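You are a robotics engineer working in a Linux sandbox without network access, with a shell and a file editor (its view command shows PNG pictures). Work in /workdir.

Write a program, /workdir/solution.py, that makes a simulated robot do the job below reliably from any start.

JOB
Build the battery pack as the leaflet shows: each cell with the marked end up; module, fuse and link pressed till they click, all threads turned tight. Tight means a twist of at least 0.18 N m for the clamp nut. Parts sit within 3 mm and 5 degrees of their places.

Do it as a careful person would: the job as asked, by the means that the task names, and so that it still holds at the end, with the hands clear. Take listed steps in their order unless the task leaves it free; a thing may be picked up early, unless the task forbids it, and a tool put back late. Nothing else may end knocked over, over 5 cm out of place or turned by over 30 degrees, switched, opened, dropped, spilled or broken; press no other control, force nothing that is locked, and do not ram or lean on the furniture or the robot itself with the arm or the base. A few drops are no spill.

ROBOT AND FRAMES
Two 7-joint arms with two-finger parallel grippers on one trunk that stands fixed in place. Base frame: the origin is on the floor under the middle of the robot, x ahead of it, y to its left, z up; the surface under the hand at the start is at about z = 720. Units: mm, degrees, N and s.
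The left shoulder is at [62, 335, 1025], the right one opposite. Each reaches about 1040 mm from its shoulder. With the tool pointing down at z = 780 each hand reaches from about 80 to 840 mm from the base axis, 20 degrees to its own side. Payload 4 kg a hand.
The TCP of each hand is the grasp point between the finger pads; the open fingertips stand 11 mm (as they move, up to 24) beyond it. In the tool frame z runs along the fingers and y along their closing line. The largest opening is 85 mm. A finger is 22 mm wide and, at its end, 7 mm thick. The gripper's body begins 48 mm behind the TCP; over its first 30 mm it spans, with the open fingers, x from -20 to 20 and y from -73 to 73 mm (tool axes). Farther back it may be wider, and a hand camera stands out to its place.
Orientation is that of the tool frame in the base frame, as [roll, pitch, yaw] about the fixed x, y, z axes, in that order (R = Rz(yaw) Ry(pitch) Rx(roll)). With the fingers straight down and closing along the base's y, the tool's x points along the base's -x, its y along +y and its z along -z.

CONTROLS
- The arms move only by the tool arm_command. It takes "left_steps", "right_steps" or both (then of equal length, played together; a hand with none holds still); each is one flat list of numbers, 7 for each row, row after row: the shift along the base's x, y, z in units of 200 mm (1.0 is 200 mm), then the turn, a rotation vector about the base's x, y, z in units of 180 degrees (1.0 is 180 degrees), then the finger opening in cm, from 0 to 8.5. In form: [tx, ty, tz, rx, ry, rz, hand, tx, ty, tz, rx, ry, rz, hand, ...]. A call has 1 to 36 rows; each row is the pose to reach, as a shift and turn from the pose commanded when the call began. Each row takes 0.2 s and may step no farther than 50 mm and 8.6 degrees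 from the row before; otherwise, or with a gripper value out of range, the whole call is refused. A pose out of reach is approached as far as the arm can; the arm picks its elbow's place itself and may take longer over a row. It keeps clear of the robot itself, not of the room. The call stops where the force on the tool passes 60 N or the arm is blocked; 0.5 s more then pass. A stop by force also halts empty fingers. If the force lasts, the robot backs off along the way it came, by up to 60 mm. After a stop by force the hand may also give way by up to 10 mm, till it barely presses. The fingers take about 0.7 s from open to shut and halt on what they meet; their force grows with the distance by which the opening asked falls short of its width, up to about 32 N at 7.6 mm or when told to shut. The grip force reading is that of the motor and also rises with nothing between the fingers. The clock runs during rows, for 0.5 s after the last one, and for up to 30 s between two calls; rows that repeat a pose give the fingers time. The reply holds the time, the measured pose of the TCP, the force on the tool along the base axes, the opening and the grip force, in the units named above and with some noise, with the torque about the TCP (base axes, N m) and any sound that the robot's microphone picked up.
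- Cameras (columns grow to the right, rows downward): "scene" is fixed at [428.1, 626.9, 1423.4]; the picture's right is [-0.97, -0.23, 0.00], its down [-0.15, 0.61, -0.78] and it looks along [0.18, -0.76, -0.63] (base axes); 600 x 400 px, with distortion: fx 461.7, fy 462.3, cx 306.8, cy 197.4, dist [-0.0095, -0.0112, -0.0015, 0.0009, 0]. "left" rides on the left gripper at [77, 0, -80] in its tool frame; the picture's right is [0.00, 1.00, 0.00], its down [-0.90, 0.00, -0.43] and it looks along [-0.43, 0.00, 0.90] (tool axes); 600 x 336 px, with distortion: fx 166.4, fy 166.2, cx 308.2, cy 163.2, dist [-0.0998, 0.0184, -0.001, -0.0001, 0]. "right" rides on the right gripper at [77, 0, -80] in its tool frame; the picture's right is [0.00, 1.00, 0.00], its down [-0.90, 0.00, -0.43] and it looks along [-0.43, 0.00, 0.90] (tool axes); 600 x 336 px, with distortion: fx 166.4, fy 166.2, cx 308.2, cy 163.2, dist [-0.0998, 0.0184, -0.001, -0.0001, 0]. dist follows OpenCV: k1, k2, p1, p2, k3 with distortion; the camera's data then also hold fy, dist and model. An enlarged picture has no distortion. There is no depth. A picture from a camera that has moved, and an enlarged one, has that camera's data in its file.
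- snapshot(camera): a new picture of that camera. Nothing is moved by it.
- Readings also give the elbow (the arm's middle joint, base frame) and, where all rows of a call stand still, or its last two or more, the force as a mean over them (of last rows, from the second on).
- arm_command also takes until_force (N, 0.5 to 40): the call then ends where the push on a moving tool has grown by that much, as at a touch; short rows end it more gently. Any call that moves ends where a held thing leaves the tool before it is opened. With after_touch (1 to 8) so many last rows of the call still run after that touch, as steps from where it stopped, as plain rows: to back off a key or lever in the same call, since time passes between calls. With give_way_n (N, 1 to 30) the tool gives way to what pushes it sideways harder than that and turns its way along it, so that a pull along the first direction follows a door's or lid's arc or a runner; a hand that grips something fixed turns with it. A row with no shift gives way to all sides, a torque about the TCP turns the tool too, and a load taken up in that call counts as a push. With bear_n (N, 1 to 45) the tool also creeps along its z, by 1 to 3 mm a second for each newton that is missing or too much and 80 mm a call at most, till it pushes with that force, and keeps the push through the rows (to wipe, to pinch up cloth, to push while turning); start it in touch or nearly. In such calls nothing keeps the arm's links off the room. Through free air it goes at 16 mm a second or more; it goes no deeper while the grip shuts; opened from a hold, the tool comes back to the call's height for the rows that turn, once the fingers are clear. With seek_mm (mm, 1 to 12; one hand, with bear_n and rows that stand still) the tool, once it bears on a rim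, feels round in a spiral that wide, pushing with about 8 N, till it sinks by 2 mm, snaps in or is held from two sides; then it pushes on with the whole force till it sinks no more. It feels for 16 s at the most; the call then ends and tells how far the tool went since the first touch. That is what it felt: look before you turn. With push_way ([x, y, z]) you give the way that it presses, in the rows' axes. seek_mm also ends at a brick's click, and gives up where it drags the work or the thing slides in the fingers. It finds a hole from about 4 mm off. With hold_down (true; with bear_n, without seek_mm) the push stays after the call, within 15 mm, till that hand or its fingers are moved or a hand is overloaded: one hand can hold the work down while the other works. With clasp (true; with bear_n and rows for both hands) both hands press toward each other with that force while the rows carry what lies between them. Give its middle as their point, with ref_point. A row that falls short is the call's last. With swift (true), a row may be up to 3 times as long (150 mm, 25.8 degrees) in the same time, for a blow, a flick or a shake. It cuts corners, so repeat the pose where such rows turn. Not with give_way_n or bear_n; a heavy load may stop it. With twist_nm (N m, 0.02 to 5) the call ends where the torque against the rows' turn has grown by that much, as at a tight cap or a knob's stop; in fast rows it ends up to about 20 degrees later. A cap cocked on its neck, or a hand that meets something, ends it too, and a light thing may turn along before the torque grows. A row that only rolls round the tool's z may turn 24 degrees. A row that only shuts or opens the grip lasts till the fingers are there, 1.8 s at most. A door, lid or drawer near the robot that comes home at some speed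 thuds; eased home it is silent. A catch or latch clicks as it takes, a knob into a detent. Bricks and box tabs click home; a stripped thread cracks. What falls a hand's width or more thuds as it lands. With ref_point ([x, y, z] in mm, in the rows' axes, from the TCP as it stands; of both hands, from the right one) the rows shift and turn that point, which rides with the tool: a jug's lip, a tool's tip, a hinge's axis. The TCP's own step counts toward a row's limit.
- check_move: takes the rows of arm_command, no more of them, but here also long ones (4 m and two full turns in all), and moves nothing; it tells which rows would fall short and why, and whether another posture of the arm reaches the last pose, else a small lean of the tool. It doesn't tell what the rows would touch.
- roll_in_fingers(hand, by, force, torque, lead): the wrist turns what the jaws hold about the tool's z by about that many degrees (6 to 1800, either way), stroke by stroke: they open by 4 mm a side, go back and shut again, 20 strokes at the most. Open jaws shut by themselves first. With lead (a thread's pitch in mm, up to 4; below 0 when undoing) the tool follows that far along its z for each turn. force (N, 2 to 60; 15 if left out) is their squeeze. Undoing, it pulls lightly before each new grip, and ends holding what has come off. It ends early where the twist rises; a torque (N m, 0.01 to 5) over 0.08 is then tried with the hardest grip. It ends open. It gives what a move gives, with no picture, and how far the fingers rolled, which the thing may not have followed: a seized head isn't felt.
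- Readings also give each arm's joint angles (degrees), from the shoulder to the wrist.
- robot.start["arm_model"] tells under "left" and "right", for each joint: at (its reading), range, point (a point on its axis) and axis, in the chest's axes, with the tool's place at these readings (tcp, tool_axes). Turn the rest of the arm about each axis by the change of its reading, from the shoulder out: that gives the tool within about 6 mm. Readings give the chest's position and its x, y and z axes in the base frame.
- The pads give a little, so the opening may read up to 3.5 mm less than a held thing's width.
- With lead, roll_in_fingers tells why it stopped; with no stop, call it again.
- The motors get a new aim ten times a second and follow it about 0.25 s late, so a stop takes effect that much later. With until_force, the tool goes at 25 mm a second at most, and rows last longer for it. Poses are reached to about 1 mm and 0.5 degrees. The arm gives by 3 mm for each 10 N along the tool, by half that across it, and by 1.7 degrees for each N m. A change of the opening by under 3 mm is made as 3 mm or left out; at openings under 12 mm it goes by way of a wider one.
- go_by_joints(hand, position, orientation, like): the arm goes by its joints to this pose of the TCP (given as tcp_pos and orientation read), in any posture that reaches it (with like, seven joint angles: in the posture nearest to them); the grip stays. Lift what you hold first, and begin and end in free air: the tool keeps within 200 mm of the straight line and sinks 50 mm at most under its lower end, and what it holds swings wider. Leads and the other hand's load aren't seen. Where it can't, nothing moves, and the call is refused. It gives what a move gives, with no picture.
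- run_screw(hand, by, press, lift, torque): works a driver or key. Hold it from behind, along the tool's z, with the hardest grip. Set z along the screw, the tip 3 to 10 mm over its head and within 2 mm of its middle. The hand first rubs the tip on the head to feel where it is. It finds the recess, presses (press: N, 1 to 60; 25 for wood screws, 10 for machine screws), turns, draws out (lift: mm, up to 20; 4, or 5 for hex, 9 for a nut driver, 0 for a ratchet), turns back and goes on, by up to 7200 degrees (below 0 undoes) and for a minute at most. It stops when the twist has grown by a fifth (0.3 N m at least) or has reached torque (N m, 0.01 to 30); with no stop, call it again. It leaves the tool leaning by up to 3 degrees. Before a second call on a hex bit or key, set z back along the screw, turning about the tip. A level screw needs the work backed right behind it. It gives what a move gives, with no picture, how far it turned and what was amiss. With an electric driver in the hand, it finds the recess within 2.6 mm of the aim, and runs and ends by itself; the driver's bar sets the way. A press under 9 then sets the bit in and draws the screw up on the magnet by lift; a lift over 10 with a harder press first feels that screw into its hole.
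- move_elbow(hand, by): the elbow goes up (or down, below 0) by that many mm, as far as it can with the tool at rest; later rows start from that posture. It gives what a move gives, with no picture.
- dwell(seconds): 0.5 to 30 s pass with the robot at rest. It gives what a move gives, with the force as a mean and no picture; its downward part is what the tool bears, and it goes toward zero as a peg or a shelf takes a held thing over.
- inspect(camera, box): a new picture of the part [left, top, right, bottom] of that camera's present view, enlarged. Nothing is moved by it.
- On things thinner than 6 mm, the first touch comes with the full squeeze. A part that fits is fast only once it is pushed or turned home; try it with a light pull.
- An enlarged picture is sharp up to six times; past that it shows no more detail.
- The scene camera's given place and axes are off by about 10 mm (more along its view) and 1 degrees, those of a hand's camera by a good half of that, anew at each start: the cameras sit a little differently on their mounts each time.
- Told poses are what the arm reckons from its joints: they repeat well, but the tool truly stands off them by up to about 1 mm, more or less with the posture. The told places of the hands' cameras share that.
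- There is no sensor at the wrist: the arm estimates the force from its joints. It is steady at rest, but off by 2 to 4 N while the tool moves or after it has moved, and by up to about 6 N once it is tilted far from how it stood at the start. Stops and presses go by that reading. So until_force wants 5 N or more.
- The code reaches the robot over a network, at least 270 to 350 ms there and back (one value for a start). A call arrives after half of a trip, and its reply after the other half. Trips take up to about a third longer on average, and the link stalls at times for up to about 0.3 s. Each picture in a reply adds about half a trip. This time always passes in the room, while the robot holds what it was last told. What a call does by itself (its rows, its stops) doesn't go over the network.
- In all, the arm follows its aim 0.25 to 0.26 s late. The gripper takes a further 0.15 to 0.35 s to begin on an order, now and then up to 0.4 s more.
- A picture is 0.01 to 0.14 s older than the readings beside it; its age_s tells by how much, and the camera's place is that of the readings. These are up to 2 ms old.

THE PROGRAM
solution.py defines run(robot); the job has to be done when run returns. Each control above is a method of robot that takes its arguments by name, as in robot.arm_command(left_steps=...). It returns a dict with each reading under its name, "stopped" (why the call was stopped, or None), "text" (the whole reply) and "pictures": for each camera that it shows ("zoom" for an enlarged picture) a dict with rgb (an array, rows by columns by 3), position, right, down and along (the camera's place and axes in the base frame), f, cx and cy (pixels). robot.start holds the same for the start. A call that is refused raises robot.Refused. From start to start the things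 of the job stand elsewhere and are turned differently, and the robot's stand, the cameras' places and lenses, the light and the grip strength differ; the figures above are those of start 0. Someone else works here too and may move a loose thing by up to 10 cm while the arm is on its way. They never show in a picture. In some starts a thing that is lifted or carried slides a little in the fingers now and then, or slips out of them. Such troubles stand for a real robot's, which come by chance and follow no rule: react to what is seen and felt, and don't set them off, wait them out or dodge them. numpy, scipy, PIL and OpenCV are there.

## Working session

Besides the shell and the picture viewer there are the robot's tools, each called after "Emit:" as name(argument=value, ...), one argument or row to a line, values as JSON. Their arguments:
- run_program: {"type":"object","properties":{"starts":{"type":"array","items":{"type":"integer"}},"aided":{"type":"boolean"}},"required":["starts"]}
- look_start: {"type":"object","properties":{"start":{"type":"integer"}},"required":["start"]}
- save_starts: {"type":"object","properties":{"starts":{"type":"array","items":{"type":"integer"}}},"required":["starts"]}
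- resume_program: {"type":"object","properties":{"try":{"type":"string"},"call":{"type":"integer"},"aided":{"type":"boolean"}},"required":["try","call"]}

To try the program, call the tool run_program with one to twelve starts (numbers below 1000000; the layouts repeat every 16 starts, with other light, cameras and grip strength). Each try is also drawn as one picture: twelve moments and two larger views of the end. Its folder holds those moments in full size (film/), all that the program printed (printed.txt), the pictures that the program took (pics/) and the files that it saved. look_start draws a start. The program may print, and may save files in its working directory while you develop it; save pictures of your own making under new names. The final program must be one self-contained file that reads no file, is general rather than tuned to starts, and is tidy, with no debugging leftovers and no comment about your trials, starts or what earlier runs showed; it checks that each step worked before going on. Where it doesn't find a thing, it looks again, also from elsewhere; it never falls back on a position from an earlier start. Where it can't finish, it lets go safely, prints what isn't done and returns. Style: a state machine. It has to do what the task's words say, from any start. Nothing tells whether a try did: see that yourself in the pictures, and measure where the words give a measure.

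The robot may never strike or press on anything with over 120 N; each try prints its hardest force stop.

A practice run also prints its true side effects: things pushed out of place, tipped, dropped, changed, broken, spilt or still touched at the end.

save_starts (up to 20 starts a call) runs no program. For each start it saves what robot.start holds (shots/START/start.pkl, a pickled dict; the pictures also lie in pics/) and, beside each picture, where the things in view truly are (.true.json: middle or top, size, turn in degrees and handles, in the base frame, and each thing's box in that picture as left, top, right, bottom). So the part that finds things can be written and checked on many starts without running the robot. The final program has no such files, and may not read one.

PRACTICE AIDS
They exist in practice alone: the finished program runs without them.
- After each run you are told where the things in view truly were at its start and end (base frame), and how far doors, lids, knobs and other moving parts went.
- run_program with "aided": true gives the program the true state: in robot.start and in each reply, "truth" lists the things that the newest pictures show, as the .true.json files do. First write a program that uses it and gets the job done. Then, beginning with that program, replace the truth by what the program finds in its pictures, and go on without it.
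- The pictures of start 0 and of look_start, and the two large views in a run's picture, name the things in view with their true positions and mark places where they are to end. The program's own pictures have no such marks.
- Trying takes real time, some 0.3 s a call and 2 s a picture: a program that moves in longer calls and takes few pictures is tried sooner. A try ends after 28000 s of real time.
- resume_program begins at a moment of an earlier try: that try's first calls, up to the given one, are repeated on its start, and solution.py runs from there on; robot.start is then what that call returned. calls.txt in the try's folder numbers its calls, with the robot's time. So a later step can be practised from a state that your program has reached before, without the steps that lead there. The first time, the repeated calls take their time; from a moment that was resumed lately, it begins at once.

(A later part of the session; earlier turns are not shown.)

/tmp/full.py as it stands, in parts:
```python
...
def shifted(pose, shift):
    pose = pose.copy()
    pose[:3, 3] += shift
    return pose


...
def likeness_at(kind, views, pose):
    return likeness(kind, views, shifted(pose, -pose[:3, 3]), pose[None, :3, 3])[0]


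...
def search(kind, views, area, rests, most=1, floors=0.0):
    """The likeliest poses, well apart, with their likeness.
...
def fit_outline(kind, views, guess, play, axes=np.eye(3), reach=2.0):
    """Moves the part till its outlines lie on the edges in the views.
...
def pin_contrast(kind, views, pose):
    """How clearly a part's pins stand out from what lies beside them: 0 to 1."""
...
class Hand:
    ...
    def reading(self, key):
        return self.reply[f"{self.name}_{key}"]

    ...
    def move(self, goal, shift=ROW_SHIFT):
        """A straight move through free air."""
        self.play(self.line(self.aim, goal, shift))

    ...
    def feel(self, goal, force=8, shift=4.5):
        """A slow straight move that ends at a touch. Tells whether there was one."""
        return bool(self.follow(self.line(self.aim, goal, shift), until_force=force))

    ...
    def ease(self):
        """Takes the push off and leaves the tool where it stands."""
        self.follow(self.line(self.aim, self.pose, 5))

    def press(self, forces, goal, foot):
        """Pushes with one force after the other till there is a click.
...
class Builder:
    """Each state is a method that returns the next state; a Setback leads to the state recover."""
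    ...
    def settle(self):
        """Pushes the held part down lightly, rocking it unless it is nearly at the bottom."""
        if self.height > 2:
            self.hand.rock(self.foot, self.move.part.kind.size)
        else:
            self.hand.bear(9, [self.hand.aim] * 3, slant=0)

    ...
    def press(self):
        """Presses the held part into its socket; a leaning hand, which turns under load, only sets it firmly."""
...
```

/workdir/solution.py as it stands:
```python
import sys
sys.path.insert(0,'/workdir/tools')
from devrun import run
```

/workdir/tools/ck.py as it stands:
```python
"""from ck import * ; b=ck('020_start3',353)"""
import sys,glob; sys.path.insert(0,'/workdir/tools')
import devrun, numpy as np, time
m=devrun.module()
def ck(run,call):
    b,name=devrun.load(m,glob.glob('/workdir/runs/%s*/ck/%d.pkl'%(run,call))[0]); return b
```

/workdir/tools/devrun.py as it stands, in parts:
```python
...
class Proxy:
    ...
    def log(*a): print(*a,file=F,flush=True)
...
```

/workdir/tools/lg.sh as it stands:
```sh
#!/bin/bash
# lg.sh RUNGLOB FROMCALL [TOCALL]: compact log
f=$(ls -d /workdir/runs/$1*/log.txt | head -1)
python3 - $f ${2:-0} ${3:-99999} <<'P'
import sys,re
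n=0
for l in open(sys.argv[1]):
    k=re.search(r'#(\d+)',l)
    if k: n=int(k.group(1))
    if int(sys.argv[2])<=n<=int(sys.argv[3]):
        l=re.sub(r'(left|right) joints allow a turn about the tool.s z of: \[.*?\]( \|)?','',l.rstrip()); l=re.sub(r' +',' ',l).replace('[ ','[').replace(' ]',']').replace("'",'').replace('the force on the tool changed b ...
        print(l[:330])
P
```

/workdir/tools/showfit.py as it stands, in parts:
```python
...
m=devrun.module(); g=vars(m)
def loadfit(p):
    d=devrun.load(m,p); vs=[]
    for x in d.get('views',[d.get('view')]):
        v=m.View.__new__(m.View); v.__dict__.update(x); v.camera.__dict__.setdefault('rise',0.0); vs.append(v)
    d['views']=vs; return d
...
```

```bash
cd /workdir; tools/lg.sh 051_start482 552 610 | cut -c1-300; grep -h "seek_mm" runs/04[18]*/log.txt runs/051*/log.txt | sed 's/.*deg,y[-0-9.]* //' | sed -E 's/[-0-9.]+/N/g' | sort | uniq -c | sort -rn | cut -c1-330
```

```text
 #552 t1431 r p[657. -106.8 760.] w0.0 F[0 -2 1] e[1.1 0.5 1.8]
 #553 t1433 r p[657.2 -106.8 820.4] w0.0 F[0 -1 0] e[1.3 0.5 2.2]
CHOOSE #553 t1433
FETCH #553 t1433 guard module>guard module [627.95 -339.1 728.3] r-15/173:0.2 r-15/178:0.3
 #555 t1441 l p[398.8 520. 1019.6] w34.3 F[-1 -4 1] e[0.3 -0.6 -0.7]
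 #557 t1444 r p[624.1 -345. 817.6] w32.6 F[1 -2 2] e[-0.2 -0.1 0.3]
 fit 558_p21 confirm guard module step [0.43 0.06 0. 0. 0. 0.19] [0.81 1.] err [0.37 -1.05 -0.3] tilt 0.0/0
 #559 t1446 r p[624.4 -344.9 801.4] w32.6 F[1 -1 2] e[-0.4 -0. -0.9]
 #560 t1449 r {uf8} p[624.6 -344.9 757.3] w32.6 F[0 -2 1] e[-0.2 -0. -0.]
 #561 t1450 r p[624.6 -345. 757.7] w24.1 F[1 -2 2] e[-0.2 -0.1 0.4]
 #562 t1452 r p[624.5 -345.5 818.] w24.1 F[1 -1 0] e[-0.3 -0.6 0.7]
INSERT #562 t1452
 #564 t1457 r p[612.4 54.5 869.5] w24.1 F[1 -2 2] e[-0. 0.3 0.1]
 label (8, array([-0.66, -0.01, 0.02, -0.17]))
 fit 566_o40 check_hold guard module step [0.47 0.02 0.57 -0. -0.01 0.] [1.] err [1.56 -1.31 2.16] tilt 0.2/3
 #568 t1460 r p[651. 53.7 869.8] w24.1 F[-1 -1 0] e[-0.3 -0.6 -0.]
 #569 t1461 r p[651.6 54.3 826.3] w24.1 F[1 -2 2] e[0.3 -0. 0.4]
 #570 t1464 r {uf8} p[651.7 54. 781.] w24.1 F[0 0 1] e[0.4 -0.3 0.4] S[0.4 -0.2 10.1]0.2deg,y-0.0
 #571 t1467 r {uf8} p[651.7 54.6 779.2] w24.1 F[0 0 1] e[0.4 0.3 10.3] S[0.5 0.5 8.3]0.4deg,y0.0 STOP7: TOUCH
WORK_IN #571 t1467
 #572 t1471 r {rock: 8} p[651.6 54.7 778.9] w24.1 F[1 -2 8] e[1.3 1.1 -0.3] S[0.5 0.6 8.]0.5deg,y0.1
 #573 t1488 r {bear_n: 9, seek_mm: 2.5} p[651.4 55.1 778.7] w24.1 F[2 -3 11] e[1.1 1.5 5.] S[0.3 0.7 7.8]0.3deg,y-1.0 the right tool went since the first touch: [-0.2, 0.4, -0.2]
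 #574 t1493 r {rock: 8} p[651.3 54.8 778.8] w24.1 F[1 -3 8] e[0.9 0.4 6.9] S[0.2 -0. 7.9]0.6deg,y-0.2
 #575 t1494 r p[651. 54.9 778.8] w24.1 F[2 -2 2] e[-0.3 0.1 0.] S[0.1 0.2 8.]1.0deg,y-0.3
PRINT Setback in work_in: the guard module stopped 7.9 mm over its seat
 truth [(cradle, [679, 0, 765], 0), (cell, [697, -61, 764], 0), (cell, [698, -37, 764], 180), (cell, [699, -13, 764], 0), (cell, [701, 59, 764], 180), (cell, [700, 35, 764], 0), (cell, [700, 11, 764], 180), (cell, [702, 83, 764], 0), (cell, [696, -85, 764], 180), (clamp, [699, -1, 793], 0), (strip, 
RECOVER #575 t1494
 #576 t1495 l p[398.8 520.1 1019.5] w34.3 F[-2 -3 0] e[-0. 0.1 -0.1]
 #577 t1496 r p[650.7 54.7 778.8] w24.1 F[2 -2 2] e[-0.3 -0.2 0.]
 #578 t1499 r p[648.6 55.2 876.9] w24.1 F[0 0 -1] e[-2.4 0.3 -1.6]
INSERT #578 t1499
 #580 t1502 r p[610.9 55.1 869.9] w24.1 F[0 -1 1] e[-0.5 0.2 0.1]
 label (8, array([-0.92, -0.63, -0.18, 0.2]))
 fit 582_o41 check_hold guard module step [-0.01 0.02 0.29 0. -0. -0.] [1.] err [0.86 -0.79 1.79] tilt 0.4/1
 #584 t1505 r p[650.5 54.3 870.4] w24.1 F[0 -1 -1] e[0.3 0.1 0.3]
 #585 t1506 r p[650.9 54. 826.4] w24.1 F[-1 -2 1] e[0.7 -0.2 0.4]
 #586 t1509 r {uf8} p[651. 53.9 780.9] w24.1 F[0 -1 2] e[0.8 -0.3 0.2] S[0.8 -0.3 9.9]0.1deg,y-0.2
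 #587 t1512 r {uf8} p[650.6 55.2 779.3] w24.1 F[0 -1 1] e[0.4 1. 10.3] S[0.5 1.1 8.3]0.3deg,y-0.2 STOP7: TOUCH
WORK_IN #587 t1512
 #588 t1516 r {rock: 8} p[650.4 54.9 779.] w24.1 F[0 -3 9] e[1.2 1.3 -0.3] S[0.4 0.8 8.]0.5deg,y0.2
 #589 t1533 r {bear_n: 9, seek_mm: 2.5} p[650.1 55.2 778.9] w24.1 F[1 -6 11] e[0.9 1.6 5.3] S[0.2 0.7 7.9]0.6deg,y-1.1 the right tool went since the first touch: [-0.3, 0.3, -0.1]
 #590 t1538 r {rock: 8} p[650.4 55.4 779.] w24.1 F[3 -4 8] e[1.3 0.9 7.] S[0.6 0.3 8.]0.6deg,y-0.4
 #591 t1539 r p[650.1 55.5 779.] w24.1 F[3 -4 3] e[-0.3 0.1 -0.] S[0.5 0.3 8.]1.0deg,y-0.6
PRINT Setback in work_in: the guard module stopped 8.0 mm over its seat
 truth [(cradle, [679, 0, 765], 0), (cell, [697, -61, 764], 0), (cell, [698, -37, 764], 180), (cell, [698, -13, 764], 0), (cell, [701, 59, 764], 180), (cell, [700, 35, 764], 0), (cell, [699, 11, 764], 180), (cell, [701, 83, 764], 0), (cell, [696, -85, 764], 180), (clamp, [698, -1, 793], 0), (strip, 
RECOVER #591 t1539
 #592 t1540 l p[399.1 519.1 1019.1] w34.3 F[0 -2 0] e[0.3 -1. -0.4]
 #593 t1541 r p[649.6 55.4 779.] w24.1 F[4 -4 3] e[-0.5 -0.1 -0.]
 #594 t1544 r p[646.2 58. 876.7] w24.1 F[0 0 0] e[-3.9 2.5 -1.8]
INSERT #594 t1544
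 #596 t1547 r p[610. 54.7 870.] w24.1 F[0 -1 2] e[-0.1 -0.3 -0.1]
 label (8, array([-0.85, -0.69, -0.01, 0.48]))
 fit 598_o42 check_hold guard module step [-0.11 0.03 0.23 -0. -0. -0.] [1.] err [0.89 -1.01 1.74] tilt 0.3/1
 #600 t1550 r p[649.1 54. 870.7] w24.1 F[0 -2 1] e[0.2 -0.1 0.3]
 #601 t1551 r p[649.3 54.1 827.] w24.1 F[0 -2 2] e[0.4 -0. 0.5]
 #602 t1554 r {uf8} p[648.8 54.6 781.2] w24.1 F[1 -1 1] e[-0.1 0.5 0.] S[0. 0.4 9.8]0.2deg,y0.1
 #603 t1557 r {uf8} p[649.3 55. 779.3] w24.1 F[1 -2 3] e[0.4 0.9 9.8] S[0.5 0.9 7.9]0.2deg,y0.1 STOP7: TOUCH
WORK_IN #603 t1557
 #604 t1561 r {rock: 8} p[649.1 54.8 778.8] w24.1 F[1 0 7] e[1.2 1.4 -0.5] S[0.4 0.8 7.4]0.5deg,y-0.1
 #605 t1578 r {bear_n: 9, seek_mm: 2.5} p[649. 55. 778.6] w24.1 F[1 -5 11] e[1.1 1.5 4.1] S[0.3 0.7 7.1]0.2deg,y-1.1 the right tool went since the first touch: [-0.1, 0.2, -0.2]
 #606 t1583 r {rock: 8} p[648.6 55.2 778.8] w24.1 F[5 -4 7] e[0.6 0.9 6.8] S[0.1 0.3 7.4]0.8deg,y-0.3
 #607 t1584 r p[648.3 55.1 778.8] w24.1 F[5 -5 3] e[-0.3 -0.1 -0.] S[-0. 0.1 7.4]1.2deg,y-0.5
PRINT Setback in work_in: the guard module stopped 7.3 mm over its seat
 truth [(cradle, [677, 0, 765], 0), (cell, [696, -60, 764], 0), (cell, [697, -36, 764], 180), (cell, [697, -13, 764], 0), (cell, [699, 60, 764], 180), (cell, [698, 35, 764], 0), (cell, [698, 12, 764], 180), (cell, [699, 83, 764], 0), (cell, [696, -84, 764], 180), (clamp, [697, -1, 793], 0), (strip, 
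RECOVER #607 t1584
 #608 t1585 l p[399.7 518.3 1019.2] w34.3 F[-2 -2 1] e[0.6 -0.8 0.1]
 #609 t1586 r p[647.9 55.3 778.9] w24.1 F[4 -4 3] e[-0.4 0.2 0.1]
 #610 t1589 r p[645. 59. 878.1] w24.1 F[1 -1 1] e[-3.3 3.9 -0.4]
SET_DOWN #610 t1589
     67 the left tool went since the first touch: [N, N, N] | stopped in row N (left hand): it sank and bears again, or is held from two sides; the commanded pose is now the measured one
     19 the left tool went since the first touch: [N, N, N]
     13 the right tool went since the first touch: [N, N, N]
     11 the right tool went since the first touch: [N, N, N] | stopped in row N (right hand): it sank and bears again, or is held from two sides; the commanded pose is now the measured one
      1 the right tool went since the first touch: [N, N, N] | stops so far: N | stopped in row N (right hand): it sank and bears again, or is held from two sides; the commanded pose is now the measured one
```

```bash
cd /workdir; tools/lg.sh 051_start485 586 606 | cut -c1-260; echo; tools/lg.sh 051_start491 780 792 | cut -c1-260; ls runs/051_start485/ck | sort -n | tail -12 | tr '\n' ' '; ls runs/051_start491/ck | sort -n | tail -12 | tr '\n' ' '; cat tools/opt.sh
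```

```text
 #586 t1617 l {uf8} p[542.6 46.2 746.2] w37.7 F[-3 0 0] e[0.5 -0.2 -0.8]
 #587 t1619 l p[542.1 46.4 747.1] w28.9 F[-3 1 1] e[-0. 0. 0.1]
 #588 t1621 l p[542.5 46.1 806.7] w28.9 F[-2 1 -1] e[0.4 -0.3 -0.3]
INSERT #588 t1621
 #590 t1629 l p[553.7 -81.6 861.] w28.9 F[-1 0 0] e[0.1 -0.1 -0.2]
 label (14, array([-0.56, -0.12, 0.35, 0.24]))
 fit 592_o36 check_hold fuse step [2.22 0. 1.22 0. -0.03 0.] [1.] err [-0.17 -0.82 -2.7] tilt 0.1/0
 #594 t1633 l p[590.9 -81.1 860.2] w28.9 F[-2 1 1] e[0.2 0.6 -0.2]
 #595 t1634 l p[591.1 -82. 817.3] w28.9 F[-2 0 -1] e[0.4 -0.3 0.]
 #596 t1637 l {uf8} p[590.8 -81.7 775.6] w28.9 F[-2 1 0] e[0.1 -0. -0.4] S[0.1 -0.1 13.4]0.2deg,y-0.1
 #597 t1640 l {uf8} p[590.6 -81.8 772.3] w28.9 F[-2 0 0] e[-0.1 -0.1 12.] S[-0.1 -0.2 10.1]0.1deg,y-0.1 STOP8: TOUCH
WORK_IN #597 t1640
 #598 t1644 l {rock: 8} p[591. -82.2 772.1] w28.9 F[-1 0 8] e[1.2 -1.3 -0.2] S[0.4 -0.6 10.1]0.6deg,y-0.1
 #599 t1652 l {bear_n: 9, seek_mm: 2.5} p[592.8 -78.9 766.2] w28.9 F[-2 1 2] e[3.1 2.1 -0.9] S[1.9 2.7 3.7]1.0deg,y-0.1 the left tool went since the first touch: [2.1, 3.3, -5.6] | STOP2: it sank and bears again, or is held from two sides
PRINT Setback in work_in: the fuse has gone astray beside its socket
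 truth [(cradle, [643, -71, 765], 0), (cell, [660, -108, 764], 180), (cell, [658, -156, 764], 180), (cell, [659, -132, 764], 0), (cell, [663, -60, 764], 180), (cell, [664, -36, 764], 0), (cell, [666, -12, 764], 180), (cell, [667, 12, 764], 0), (cell, [662, -84
RECOVER #599 t1652
 #600 t1653 l p[592.8 -79. 766.3] w28.9 F[-2 1 1] e[0. -0.1 0.1]
 #601 t1656 l p[592.3 -78.8 876.1] w28.9 F[-2 2 -8] e[-0.5 0.1 -0.3]
 #602 t1657 r p[401.2 -520.2 1019.4] w37.7 F[-2 -2 -1] e[0.1 0.1 0.]
SET_DOWN #602 t1657
 #604 t1666 l p[544.7 47.8 860.8] w28.9 F[-2 0 -7] e[0.8 -0.1 0.4]
 fit 605_o37 check_hold fuse step [0.04 0. 0.09 0. -0.01 -0.] [0.] err [-0.88 -1.57 3.98] tilt 90.2/91
 fit 605_o38 check_hold fuse step [4.09 0.04 0.89 0. -0.12 -0.] [0.95] err [-0.81 0.73 0.56] tilt 90.3/91
 #606 t1668 l p[548.3 45. 811.1] w28.9 F[-4 6 26] e[4.4 0.3 18.9]

 #782 t1922 l p[587.4 -100.9 862.1] w28.8 F[0 2 -1] e[0.3 -0.5 0.1]
 #783 t1923 l p[586.7 -100.3 818.8] w28.8 F[-1 1 0] e[-0.4 0.1 0.4]
 #784 t1926 l {uf8} p[586.9 -100.2 777.2] w28.8 F[0 1 0] e[-0.2 0.2 0.1] S[-0.2 0.1 13.8]0.1deg,y-0.2
 #785 t1928 l {uf8} p[587.8 -101. 772.5] w28.8 F[1 3 2] e[0.7 -0.6 11.1] S[0.7 -0.7 9.1]0.1deg,y-0.2 STOP8: TOUCH
WORK_IN #785 t1928
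 #786 t1933 l {rock: 8} p[587.5 -100.8 772.2] w28.8 F[-1 2 8] e[1.3 -1.1 -0.3] S[0.5 -0.4 9.1]0.8deg,y-0.1
 #787 t1948 l {bear_n: 9, seek_mm: 2.5} p[588. -97.2 765.4] w28.8 F[0 1 1] e[1.8 2.5 -1.9] S[0.8 2.9 1.7]1.2deg,y-0.3 the left tool went since the first touch: [0.7, 3.8, -6.9] | STOP2: it sank and bears again, or is held from two sides
PRINT Setback in work_in: the fuse has gone astray beside its socket
 truth [(cradle, [637, -86, 765], 0), (cell, [657, -122, 764], 180), (cell, [657, -146, 764], 0), (cell, [657, -98, 764], 0), (cell, [658, -74, 764], 180), (cell, [658, -50, 764], 0), (cell, [658, -26, 764], 180), (cell, [658, -2, 764], 0), (cell, [657, -170, 
RECOVER #787 t1948
 #788 t1950 l p[588. -97.2 765.4] w28.8 F[0 2 0] e[0. 0. 0.]
 #789 t1953 l p[588. -97.3 877.5] w28.8 F[0 2 -10] e[-0. -0.1 -0.3]
 #790 t1954 r p[400.4 -519.7 1018.6] w37.6 F[0 -1 0] e[0.3 0.2 0.]
SET_DOWN #790 t1954
 #792 t1963 l p[539.1 50.5 859.] w28.8 F[0 1 -5] e[0.1 0.2 -0.9]
 fit 793_o37 check_hold fuse step [-0.66 -0.01 -0.56 -0. -0.01 0.] [0.53] err [-0.39 -5. 0.5] tilt 90.2/102
 fit 793_o38 check_hold fuse step [1.55 0.01 -3.54 0. -0.17 0.] [0.54] err [-0.38 -1.33 1.06] tilt 90.4/102
 fit 793_o39 check_hold fuse step [2.02 0.03 -1.92 0. -9.97 0.] [0.86] err [-0.36 -2.06 0.53] tilt 100.2/102
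547.pkl 558.pkl 564.pkl 578.pkl 588.pkl 599.pkl 607.pkl 610.pkl 642.pkl 673.pkl 704.pkl 735.pkl 746.pkl 752.pkl 766.pkl 776.pkl 787.pkl 795.pkl 803.pkl 813.pkl 845.pkl 876.pkl 907.pkl 938.pkl #!/bin/bash
# usage: opt.sh [stop N] [resume RUN CALL]; also installs the dev solution.py
python3 - "$@" <<'P'
import sys,json,re
a=sys.argv[1:]; o={}
if 'stop' in a: o['stop']=int(a[a.index('stop')+1])
if 'until' in a: o['until']=int(a[a.index('until')+1])
if 'patch' in a: o['patch']=a[a.index('patch')+1]
if 'setbacks' in a: o['setbacks']=int(a[a.index('setbacks')+1])
if 'as' in a: o['as']=a[a.index('as')+1]
if 'resume' in a: o['resume']=a[a.index('resume')+1]; o['call']=int(a[a.index('resume')+2])
s=open('/workdir/src/g_build.py').read(); o['states']=re.findall(r'    def (\w+)\(self\)',s[s.index('# -- states'):])
json.dump(o,open('/workdir/tools/opt.json','w'))
open('/workdir/solution.py','w').write("import sys\nsys.path.insert(0,'/workdir/tools')\nfrom devrun import run\n")
P
```

```bash
cd /workdir; cat > /tmp/t1.py <<'E'
from sv import *
from showfit import *
import glob,re
for f in sorted(glob.glob('/workdir/runs/0[45][18]_start*/log.txt')):
    run=f.split('/')[-2]; st=''; n=0
    for l in open(f):
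        if re.match('[A-Z_]+ #',l): st=l.split()[0]
        if l.startswith('  fit') and ' confirm ' in l and re.search('link|fuse|module',l) and n<7:
            tag=l.split()[1]; n+=1
            try: d=loadfit(run,tag)
            except Exception as e: print(e); continue
            k=d['kind']; vs=d['views']
            pose,share=m.fit_outline(k,vs,d['guess'],d['play'],reach=d['a'][0] if d['a'] else 2)
            sc=[m.likeness_at(k,vs,pose@t)+m.pin_contrast(k,vs,pose@t) for t in k.lookalikes]
            print(run[-3:],st[:5],k.name[-6:],np.round(sc,2),'FLIP' if np.argmax(sc) else '')
E
cat tools/showfit.py | head -30; timeout 550 tools/py /tmp/t1.py > /tmp/t1.out 2>&1; awk '{printf "%s | ", $0; if (NR%3==0) print ""}' /tmp/t1.out | cut -c1-200
```

```text
"""showfit.py RUN tag [tag...] : draws guess (white) and result (magenta) on the views"""
import sys; sys.path.insert(0,'/workdir/tools')
import devrun,dev,numpy as np,glob
m=devrun.module(); g=vars(m)
def loadfit(p):
    d=devrun.load(m,p); vs=[]
    for x in d.get('views',[d.get('view')]):
        v=m.View.__new__(m.View); v.__dict__.update(x); v.camera.__dict__.setdefault('rise',0.0); vs.append(v)
    d['views']=vs; return d
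if __name__=='__main__':
    ims=[]
    for tag in sys.argv[2:]:
        if tag.startswith('-'): continue
        d=loadfit(glob.glob(f'/workdir/runs/{sys.argv[1]}*/fits/{tag}*.pkl')[0])
        for v in d['views']:
            if 'kind' in d: ims.append(dev.draw(g,v,[(d['kind'],d['guess'],(255,255,255)),(d['kind'],d['r'][0],(255,0,255))]))
            else: ims.append(dev.draw(g,v,[(m.CRADLE,d['near'],(255,255,255))]))
            if '-r' in sys.argv: ims.append(v.rgb)
            if '-c' in sys.argv: ims.append(dev.PAL[v.colours])
    dev.mont(ims,'/tmp/fit.png',3 if '-r' in sys.argv and '-c' in sys.argv else 2)
loadfit() takes 1 positional argument but 2 were given | loadfit() takes 1 positional argument but 2 were given | loadfit() takes 1 positional argument but 2 were given | 
loadfit() takes 1 positional argument but 2 were given | loadfit() takes 1 positional argument but 2 were given | loadfit() takes 1 positional argument but 2 were given | 
loadfit() takes 1 positional argument but 2 were given | loadfit() takes 1 positional argument but 2 were given | loadfit() takes 1 positional argument but 2 were given | 
loadfit() takes 1 positional argument but 2 were given | loadfit() takes 1 positional argument but 2 were given | loadfit() takes 1 positional argument but 2 were given | 
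loadfit() takes 1 positional argument but 2 were given | loadfit() takes 1 positional argument but 2 were given | loadfit() takes 1 positional argument but 2 were given | 
loadfit() takes 1 positional argument but 2 were given | loadfit() takes 1 positional argument but 2 were given | loadfit() takes 1 positional argument but 2 were given | 
loadfit() takes 1 positional argument but 2 were given | loadfit() takes 1 positional argument but 2 were given | loadfit() takes 1 positional argument but 2 were given | 
loadfit() takes 1 positional argument but 2 were given | loadfit() takes 1 positional argument but 2 were given | loadfit() takes 1 positional argument but 2 were given | 
loadfit() takes 1 positional argument but 2 were given | loadfit() takes 1 positional argument but 2 were given | loadfit() takes 1 positional argument but 2 were given | 
loadfit() takes 1 positional argument but 2 were given | loadfit() takes 1 positional argument but 2 were given | loadfit() takes 1 positional argument but 2 were given | 
loadfit() takes 1 positional argument but 2 were given | loadfit() takes 1 positional argument but 2 were given | loadfit() takes 1 positional argument but 2 were given | 
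loadfit() takes 1 positional argument but 2 were given | loadfit() takes 1 positional argument but 2 were given | loadfit() takes 1 positional argument but 2 were given | 
loadfit() takes 1 positional argument but 2 were given | loadfit() takes 1 positional argument but 2 were given | loadfit() takes 1 positional argument but 2 were given | 
loadfit() takes 1 positional argument but 2 were given | loadfit() takes 1 positional argument but 2 were given | loadfit() takes 1 positional argument but 2 were given | 
loadfit() takes 1 positional argument but 2 were given | loadfit() takes 1 positional argument but 2 were given | loadfit() takes 1 positional argument but 2 were given | 
loadfit() takes 1 positional argument but 2 were given | loadfit() takes 1 positional argument but 2 were given | loadfit() takes 1 positional argument but 2 were given | 
loadfit() takes 1 positional argument but 2 were given | loadfit() takes 1 positional argument but 2 were given | loadfit() takes 1 positional argument but 2 were given | 
loadfit() takes 1 positional argument but 2 were given | loadfit() takes 1 positional argument but 2 were given | loadfit() takes 1 positional argument but 2 were given | 
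loadfit() takes 1 positional argument but 2 were given | loadfit() takes 1 positional argument but 2 were given | loadfit() takes 1 positional argument but 2 were given | 
loadfit() takes 1 positional argument but 2 were given | loadfit() takes 1 positional argument but 2 were given | loadfit() takes 1 positional argument but 2 were given | 
loadfit() takes 1 positional argument but 2 were given | loadfit() takes 1 positional argument but 2 were given | loadfit() takes 1 positional argument but 2 were given | 
loadfit() takes 1 positional argument but 2 were given | loadfit() takes 1 positional argument but 2 were given | loadfit() takes 1 positional argument but 2 were given | 
loadfit() takes 1 positional argument but 2 were given | loadfit() takes 1 positional argument but 2 were given | loadfit() takes 1 positional argument but 2 were given | 
loadfit() takes 1 positional argument but 2 were given | loadfit() takes 1 positional argument but 2 were given | loadfit() takes 1 positional argument but 2 were given | 
loadfit() takes 1 positional argument but 2 were given | loadfit() takes 1 positional argument but 2 were given | loadfit() takes 1 positional argument but 2 were given | 
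loadfit() takes 1 positional argument but 2 were given | loadfit() takes 1 positional argument but 2 were given | loadfit() takes 1 positional argument but 2 were given | 
loadfit() takes 1 positional argument but 2 were given | loadfit() takes 1 positional argument but 2 were given | loadfit() takes 1 positional argument but 2 were given | 
loadfit() takes 1 positional argument but 2 were given | loadfit() takes 1 positional argument but 2 were given | loadfit() takes 1 positional argument but 2 were given | 
loadfit() takes 1 positional argument but 2 were given | loadfit() takes 1 positional argument but 2 were given | loadfit() takes 1 positional argument but 2 were given | 
loadfit() takes 1 positional argument but 2 were given | loadfit() takes 1 positional argument but 2 were given | loadfit() takes 1 positional argument but 2 were given | 
loadfit() takes 1 positional argument but 2 were given | loadfit() takes 1 positional argument but 2 were given | loadfit() takes 1 positional argument but 2 were given | 
loadfit() takes 1 positional argument but 2 were given | loadfit() takes 1 positional argument but 2 were given | loadfit() takes 1 positional argument but 2 were given | 
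loadfit() takes 1 positional argument but 2 were given | loadfit() takes 1 positional argument but 2 were given | loadfit() takes 1 positional argument but 2 were given | 
loadfit() takes 1 positional argument but 2 were given | loadfit() takes 1 positional argument but 2 were given | loadfit() takes 1 positional argument but 2 were given | 
loadfit() takes 1 positional argument but 2 were given | loadfit() takes 1 positional argument but 2 were given | loadfit() takes 1 positional argument but 2 were given | 
loadfit() takes 1 positional argument but 2 were given | loadfit() takes 1 positional argument but 2 were given | loadfit() takes 1 positional argument but 2 were given | 
loadfit() takes 1 positional argument but 2 were given | loadfit() takes 1 positional argument but 2 were given | loadfit() takes 1 positional argument but 2 were given | 
loadfit() takes 1 positional argument but 2 were given | loadfit() takes 1 positional argument but 2 were given | loadfit() takes 1 positional argument but 2 were given | 
loadfit() takes 1 positional argument but 2 were given | loadfit() takes 1 positional argument but 2 were given | loadfit() takes 1 positional argument but 2 were given | 
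loadfit() takes 1 positional argument but 2 were given | loadfit() takes 1 positional argument but 2 were given | loadfit() takes 1 positional argument but 2 were given | 
loadfit() takes 1 positional argument but 2 were given | loadfit() takes 1 positional argument but 2 were given | loadfit() takes 1 positional argument but 2 were given | 
loadfit() takes 1 positional argument but 2 were given | loadfit() takes 1 positional argument but 2 were given | loadfit() takes 1 positional argument but 2 were given | 
loadfit() takes 1 positional argument but 2 were given | loadfit() takes 1 positional argument but 2 were given | loadfit() takes 1 positional argument but 2 were given | 
loadfit() takes 1 positional argument but 2 were given | loadfit() takes 1 positional argument but 2 were given | loadfit() takes 1 positional argument but 2 were given | 
loadfit() takes 1 positional argument but 2 were given | loadfit() takes 1 positional argument but 2 were given | loadfit() takes 1 positional argument but 2 were given | 
loadfit() takes 1 positional argument but 2 were given | loadfit() takes 1 positional argument but 2 were given | loadfit() takes 1 positional argument but 2 were given | 
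loadfit() takes 1 positional argument but 2 were given | loadfit() takes 1 positional argument but 2 were given | loadfit() takes 1 positional argument but 2 were given | 
loadfit() takes 1 positional argument but 2 were given | loadfit() takes 1 positional argument but 2 were given | loadfit() takes 1 positional argument but 2 were given | 
loadfit() takes 1 positional argument but 2 were given | loadfit() takes 1 positional argument but 2 were given | loadfit() takes 1 positional argument but 2 were given | 
loadfit() takes 1 positional argument but 2 were given | loadfit() takes 1 positional argument but 2 were given | loadfit() takes 1 positional argument but 2 were given | 
loadfit() takes 1 positional argument but 2 were given | loadfit() takes 1 positional argument but 2 were given | loadfit() takes 1 positional argument but 2 were given | 
loadfit() takes 1 positional argument but 2 were given | loadfit() takes 1 positional argument but 2 were given | loadfit() takes 1 positional argument but 2 were given | 
loadfit() takes 1 positional argument but 2 were given | loadfit() takes 1 positional argument but 2 were given | loadfit() takes 1 positional argument but 2 were given | 
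loadfit() takes 1 positional argument but 2 were given | loadfit() takes 1 positional argument but 2 were given | loadfit() takes 1 positional argument but 2 were given | 
loadfit() takes 1 positional argument but 2 were given | loadfit() takes 1 positional argument but 2 were given | loadfit() takes 1 positional argument but 2 were given | 
loadfit() takes 1 positional argument but 2 were given | loadfit() takes 1 positional argument but 2 were given | loadfit() takes 1 positional argument but 2 were given | 
loadfit() takes 1 positional argument but 2 were given | loadfit() takes 1 positional argument but 2 were given | loadfit() takes 1 positional argument but 2 were given | 
loadfit() takes 1 positional argument but 2 were given | loadfit() takes 1 positional argument but 2 were given | loadfit() takes 1 positional argument but 2 were given | 
loadfit() takes 1 positional argument but 2 were given | loadfit() takes 1 positional argument but 2 were given | loadfit() takes 1 positional argument but 2 were given | 
loadfit() takes 1 positional argument but 2 were given | loadfit() takes 1 positional argument but 2 were given | loadfit() takes 1 positional argument but 2 were given | 
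loadfit() takes 1 positional argument but 2 were given | loadfit() takes 1 positional argument but 2 were given | loadfit() takes 1 positional argument but 2 were given | 
loadfit() takes 1 positional argument but 2 were given | loadfit() takes 1 positional argument but 2 were given | loadfit() takes 1 positional argument but 2 were given | 
loadfit() takes 1 positional argument but 2 were given | loadfit() takes 1 positional argument but 2 were given | loadfit() takes 1 positional argument but 2 were given | 
loadfit() takes 1 positional argument but 2 were given | loadfit() takes 1 positional argument but 2 were given | loadfit() takes 1 positional argument but 2 were given | 
loadfit() takes 1 positional argument but 2 were given | loadfit() takes 1 positional argument but 2 were given | loadfit() takes 1 positional argument but 2 were given | 
loadfit() takes 1 positional argument but 2 were given | loadfit() takes 1 positional argument but 2 were given | loadfit() takes 1 positional argument but 2 were given | 
loadfit() takes 1 positional argument but 2 were given | loadfit() takes 1 positional argument but 2 were given | loadfit() takes 1 positional argument but 2 were given | 
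loadfit() takes 1 positional argument but 2 were given | loadfit() takes 1 positional argument but 2 were given | 
```

```bash
cd /workdir; sed -i "s#loadfit(run,tag)#loadfit('/workdir/runs/%s/fits/%s.pkl'%(run,tag))#; s#print(e); continue#continue#" /tmp/t1.py; timeout 550 tools/py /tmp/t1.py > /tmp/t1.out 2>&1; grep -c . /tmp/t1.out; grep FLIP /tmp/t1.out | cut -c1-80 | awk '{printf "%s | ", $0; if (NR%3==0) print ""}'; echo; grep -v FLIP /tmp/t1.out | grep EXAMI | grep link | awk '{printf "%s | ", $0; if (NR%3==0) print ""}'
cat > tools/p_lift.py <<'E'
def recover(self):
    h=self.hand; h.ease(); start=h.aim
    for z in (3,6,9,12,15):
        h.move(shifted(start,UP*z),3); LOG('    lift',z,h.reading('force'),h.reading('wrist_torque')); TRUTH('cradle','fuse')
    h.move(start,3); LOG('    back',h.reading('force')); TRUTH('cradle','fuse')
    s=h.feel(shifted(start,UP*20),force=5); LOG('    feel',s,h.pose[2,3]-start[2,3],h.reading('force')); TRUTH('cradle','fuse')
    h.move(start,3); LOG('    back',h.reading('force')); TRUTH('cradle','fuse')
    self.settle(); h.ease()
    h.press((12,18,22,27,32),self.goal,self.foot); TRUTH('cradle','fuse')
    self.setbacks=99
    return self.choose
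Builder.recover=recover
E
tools/opt.sh resume 051_start485 599 patch p_lift.py
```

```text
203
469 FETCH fuse [0.   0.41] FLIP | 
432 EXAMI link [1.94 0.95 1.   1.04]  | 433 EXAMI link [1.94 0.97 0.96 0.99]  | 434 EXAMI link [1.89 0.91 0.89 0.92]  | 
436 EXAMI link [1.95 0.99 0.98 0.99]  | 438 EXAMI link [1.89 0.9  0.98 0.92]  | 439 EXAMI link [1.92 0.94 0.97 0.95]  | 
440 EXAMI link [1.86 0.97 0.93 0.97]  | 443 EXAMI link [1.87 0.9  0.97 0.89]  | 444 EXAMI link [1.94 0.96 1.01 0.97]  | 
447 EXAMI link [1.93 0.97 0.99 0.92]  | 464 EXAMI link [1.93 0.97 1.   1.02]  | 465 EXAMI link [1.94 0.97 0.97 0.99]  | 
466 EXAMI link [1.94 0.95 0.95 0.98]  | 467 EXAMI link [1.92 1.14 0.97 1.  ]  | 468 EXAMI link [1.94 0.99 0.94 0.98]  | 
469 EXAMI link [1.9  0.93 0.91 0.97]  | 470 EXAMI link [1.95 0.94 0.97 0.94]  | 470 EXAMI link [1.94 0.95 0.96 0.96]  | 
471 EXAMI link [1.87 0.92 0.88 0.97]  | 472 EXAMI link [1.94 1.04 0.94 0.96]  | 477 EXAMI link [1.95 0.95 0.93 0.94]  | 
478 EXAMI link [1.93 0.96 0.94 0.95]  | 479 EXAMI link [1.96 0.99 1.   0.99]  | 480 EXAMI link [1.93 0.96 0.99 1.03]  | 
481 EXAMI link [1.93 0.96 0.97 0.95]  | 482 EXAMI link [1.93 0.95 0.93 0.95]  | 484 EXAMI link [1.94 0.98 0.95 0.99]  | 
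485 EXAMI link [1.93 0.93 0.94 0.98]  | 488 EXAMI link [1.92 1.01 0.91 0.95]  | 489 EXAMI link [1.94 0.95 0.95 0.98]  | 
491 EXAMI link [1.91 0.94 1.01 0.94]  | 492 EXAMI link [1.95 0.96 1.   0.97]  | 492 EXAMI link [1.89 1.01 0.97 0.99]  | 
```

Emit:
resume_program(
  try="051_start485",
  call=599,
  aided=true,
)

```text
start 485: the program ran to its end; ended at 1693 s after 26 calls; force stops 0; side effects: bp base is still touched; bp fuse is still touched; picture: runs/052_start485/film.png
truly, at the start (base frame, mm): pack cradle middle [730.0, -120.0, 765.0], turned -91.0 degrees; pack cell middle [610.0, 246.0, 752.0], turned -156.0 degrees; pack cell middle [772.0, 192.0, 752.0], turned -142.0 degrees; pack cell middle [542.0, 169.0, 752.0], turned 173.0 degrees; pack cell middle [715.0, 173.0, 758.0], turned -90.0 degrees; pack cell middle [597.0, 120.0, 752.0], turned -107.0 degrees; pack cell middle [715.0, 127.0, 758.0], turned -90.0 degrees; pack cell middle [554.0, 113.0, 752.0], turned 100.0 degrees; pack cell middle [776.0, 41.0, 752.0], turned 161.0 degrees; cell clamp middle [635.0, -100.0, 726.0], turned -90.0 degrees; contact strip middle [594.0, -105.0, 738.0], turned 79.0 degrees; clamp nut middle [666.0, -375.0, 727.0], turned -127.0 degrees; clamp nut middle [511.0, -99.0, 727.0], turned -130.0 degrees; guard module middle [539.0, -393.0, 729.0], turned -80.0 degrees; pack fuse middle [596.0, -314.0, 724.0], turned 71.0 degrees; arming link middle [633.0, -261.0, 726.0], turned 109.0 degrees
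truly, at the end (base frame, mm): pack cradle middle [640.0, -71.0, 765.0], turned -94.0 degrees; pack cell middle [658.0, -108.0, 764.0], turned 124.0 degrees; pack cell middle [655.0, -156.0, 764.0], turned -25.0 degrees; pack cell middle [656.0, -132.0, 764.0], turned 112.0 degrees; pack cell middle [661.0, -60.0, 764.0], turned -61.0 degrees; pack cell middle [662.0, -37.0, 764.0], turned -138.0 degrees; pack cell middle [664.0, -12.0, 764.0], turned -71.0 degrees; pack cell middle [666.0, 11.0, 764.0], turned 76.0 degrees; pack cell middle [659.0, -84.0, 764.0], turned 160.0 degrees; cell clamp middle [660.0, -72.0, 793.0], turned -94.0 degrees; contact strip middle [660.0, -72.0, 805.0], turned -94.0 degrees; clamp nut middle [667.0, 35.0, 810.0], turned -117.0 degrees; clamp nut middle [654.0, -179.0, 810.0], turned 7.0 degrees; guard module middle [617.0, -9.0, 742.0], turned -94.0 degrees; pack fuse middle [612.0, -81.0, 751.0], turned 86.0 degrees; arming link middle [633.0, -261.0, 726.0], turned 109.0 degrees
Not done: fuse, link
```

```bash
cd /workdir; tools/lg.sh 052_start485 0 | cut -c1-200; grep -E "confirm link" runs/051_start480/log.txt | head -8 | cut -c1-160; grep "FETCH.*link\|^CHOOSE\|^EXAMINE" runs/051_start480/log.txt | tail -8; grep "480.*FETCH link\|482.*FETCH link" /tmp/t1.out
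```

```text
RECOVER #599 t0
 #600 t1653 l p[592.9 -79. 766.3] w28.9 F[-2 1 1] e[0.1 -0.1 0.1]
 #601 t1654 l p[593.1 -78.8 767.6] w28.9 F[0 0 -3] e[0.3 0.1 -1.6]
 lift 3 [-0.2, -0.3, -2.9] [0.0, 0.18, -0.28]
 TRUTH [(cradle, [644.0, -71.0, 766.0], -93.0, 2), (fuse, [615.0, -81.0, 756.0], 87.0, 1)]
 #603 t1656 l p[593.8 -78.8 771.2] w28.9 F[0 1 -6] e[1. 0.1 -1.]
 lift 6 [-0.4, 0.7, -5.5] [0.02, 0.09, -0.46]
 TRUTH [(cradle, [644.0, -71.0, 768.0], -93.0, 4), (fuse, [615.0, -81.0, 759.0], 87.0, 1)]
 #605 t1658 l p[593.4 -79.1 774.7] w28.9 F[1 2 -6] e[0.6 -0.2 -0.5]
 lift 9 [0.7, 2.0, -5.9] [0.03, 0.29, -0.39]
 TRUTH [(cradle, [645.0, -71.0, 770.0], -93.0, 7), (fuse, [615.0, -81.0, 762.0], 87.0, 3)]
 #607 t1660 l p[593.2 -79.2 777.9] w28.9 F[0 -1 -7] e[0.4 -0.3 -0.3]
 lift 12 [0.2, -0.7, -7.3] [0.24, 0.15, -0.37]
 TRUTH [(cradle, [645.0, -71.0, 771.0], -94.0, 10), (fuse, [615.0, -81.0, 765.0], 86.0, 5)]
 #609 t1661 l p[593. -78.9 780.8] w28.9 F[0 0 -7] e[0.2 -0. -0.4]
 lift 15 [0.1, 0.3, -7.2] [0.13, 0.26, -0.39]
 TRUTH [(cradle, [645.0, -71.0, 773.0], -94.0, 13), (fuse, [615.0, -80.0, 769.0], 86.0, 8)]
 #611 t1664 l p[591.3 -79.7 768.8] w28.9 F[-4 2 1] e[-1.5 -0.8 2.6]
 back [-3.9, 1.5, 1.1]
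 TRUTH [(cradle, [640.0, -71.0, 766.0], -93.0, 1), (fuse, [613.0, -81.0, 756.0], 87.0, 7)]
 #613 t1666 l {uf5} p[592. -79.3 771.] w28.9 F[-2 -1 -2] e[-0.8 -0.4 -15.2] STOP3: TOUCH
 feel True 4.802970947674453 [-1.5, -1.1, -1.9]
 TRUTH [(cradle, [641.0, -71.0, 768.0], -94.0, 4), (fuse, [614.0, -81.0, 759.0], 87.0, 7)]
 #615 t1668 l p[592.3 -79. 768.1] w28.9 F[-7 0 2] e[-0.5 -0.1 1.9]
 back [-7.0, 0.2, 1.9]
 TRUTH [(cradle, [640.0, -71.0, 766.0], -94.0, 0), (fuse, [614.0, -81.0, 756.0], 87.0, 7)]
 #617 t1673 l {rock: 8} p[592.1 -78.9 767.3] w28.9 F[-8 0 9] e[0.4 -0.7 0.4]
 #618 t1674 l p[592.2 -78.8 767.3] w28.9 F[-5 -1 2] e[0.1 0.1 -0.]
 #619 t1677 l {bear_n: 12} p[591.6 -79. 765.2] w28.9 F[-3 1 15] e[-0.4 0.7 -2.]
 #620 t1681 l {bear_n: 18} p[591.4 -79.2 764.2] w28.9 F[-2 0 20] e[3.9 -3. 10.]
 #621 t1684 l {bear_n: 22} p[591.2 -79.1 763.7] w28.9 F[-1 0 26] e[5.6 -4.5 14.8]
 #622 t1687 l {bear_n: 27} p[590.9 -79. 763.2] w28.9 F[-4 0 32] e[7.1 -5.8 19.1]
 #623 t1690 l {bear_n: 32} p[589.7 -78.9 762.] w28.9 F[-2 -1 36] e[7.9 -7.2 23.5]
 #624 t1693 l p[589.7 -78.9 762.2] w28.9 F[-7 0 2] e[0. -0. 0.2]
 TRUTH [(cradle, [640.0, -71.0, 765.0], -94.0, 0), (fuse, [612.0, -81.0, 751.0], 86.0, 2)]
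CHOOSE #625 t1693
PRINT Not done: fuse, link
END t1693 [fuse, link]
  fit 386_p17 confirm link step [ 0.76  0.24 -0.02  0.   -0.   -0.52] [0.93 0.93] err [-0.25  0.44  0.4 ] tilt 90.0/90
  fit 705_p28 confirm link step [ 0.38  0.15 -0.01  0.   -0.    0.2 ] [0.92 0.95] err [-0.46  0.27 -0.08] tilt 90.0/90
  fit 708_p29 confirm link step [ 0.41  0.25 -0.    0.    0.    0.12] [0.97 0.94] err [-0.06  0.51 -0.  ] tilt 90.0/90
  fit 725_p30 confirm link step [ -1.82  -1.71  -0.     0.    -0.   179.9 ] [0.96 0.94] err [-1.81  7.89 -0.  ] tilt 90.0/90
  fit 731_p31 confirm link step [   1.42    1.27   -0.      0.      0.   -179.85] [0.96 0.92] err [-0.39 -0.84 -0.  ] tilt 90.0/90
  fit 737_p32 confirm link step [ -1.63  -1.33  -0.     0.     0.   -90.18] [0.96 0.94] err [-7.03  2.84 -0.  ] tilt 90.0/90
  fit 740_p33 confirm link step [ 0.16  1.77 -0.01  0.   -0.   90.  ] [0.92 0.86] err [-1.89 -0.4  -0.01] tilt 90.0/90
  fit 743_p34 confirm link step [  -0.04   -1.81   -0.     -0.      0.01 -179.98] [0.96 0.94] err [-1.91  7.79 -0.01] tilt 90.0/90
FETCH #995 t2561 link>link [541.12  38.48 725.91] r-45/-90:0.0 r-45/-4:4.6
CHOOSE #1001 t2577
FETCH #1001 t2577 link>link [542.68  40.45 725.91] l+45/-89:0.0 l+45/175:2.2
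CHOOSE #1007 t2593
FETCH #1007 t2593 link>link [541.1   38.75 725.91] r-45/-90:0.0 r-45/-4:4.6
CHOOSE #1013 t2609
FETCH #1013 t2609 link>link [542.53  40.3  725.91] l+45/-89:0.0 l+45/175:2.2
CHOOSE #1019 t2625
```

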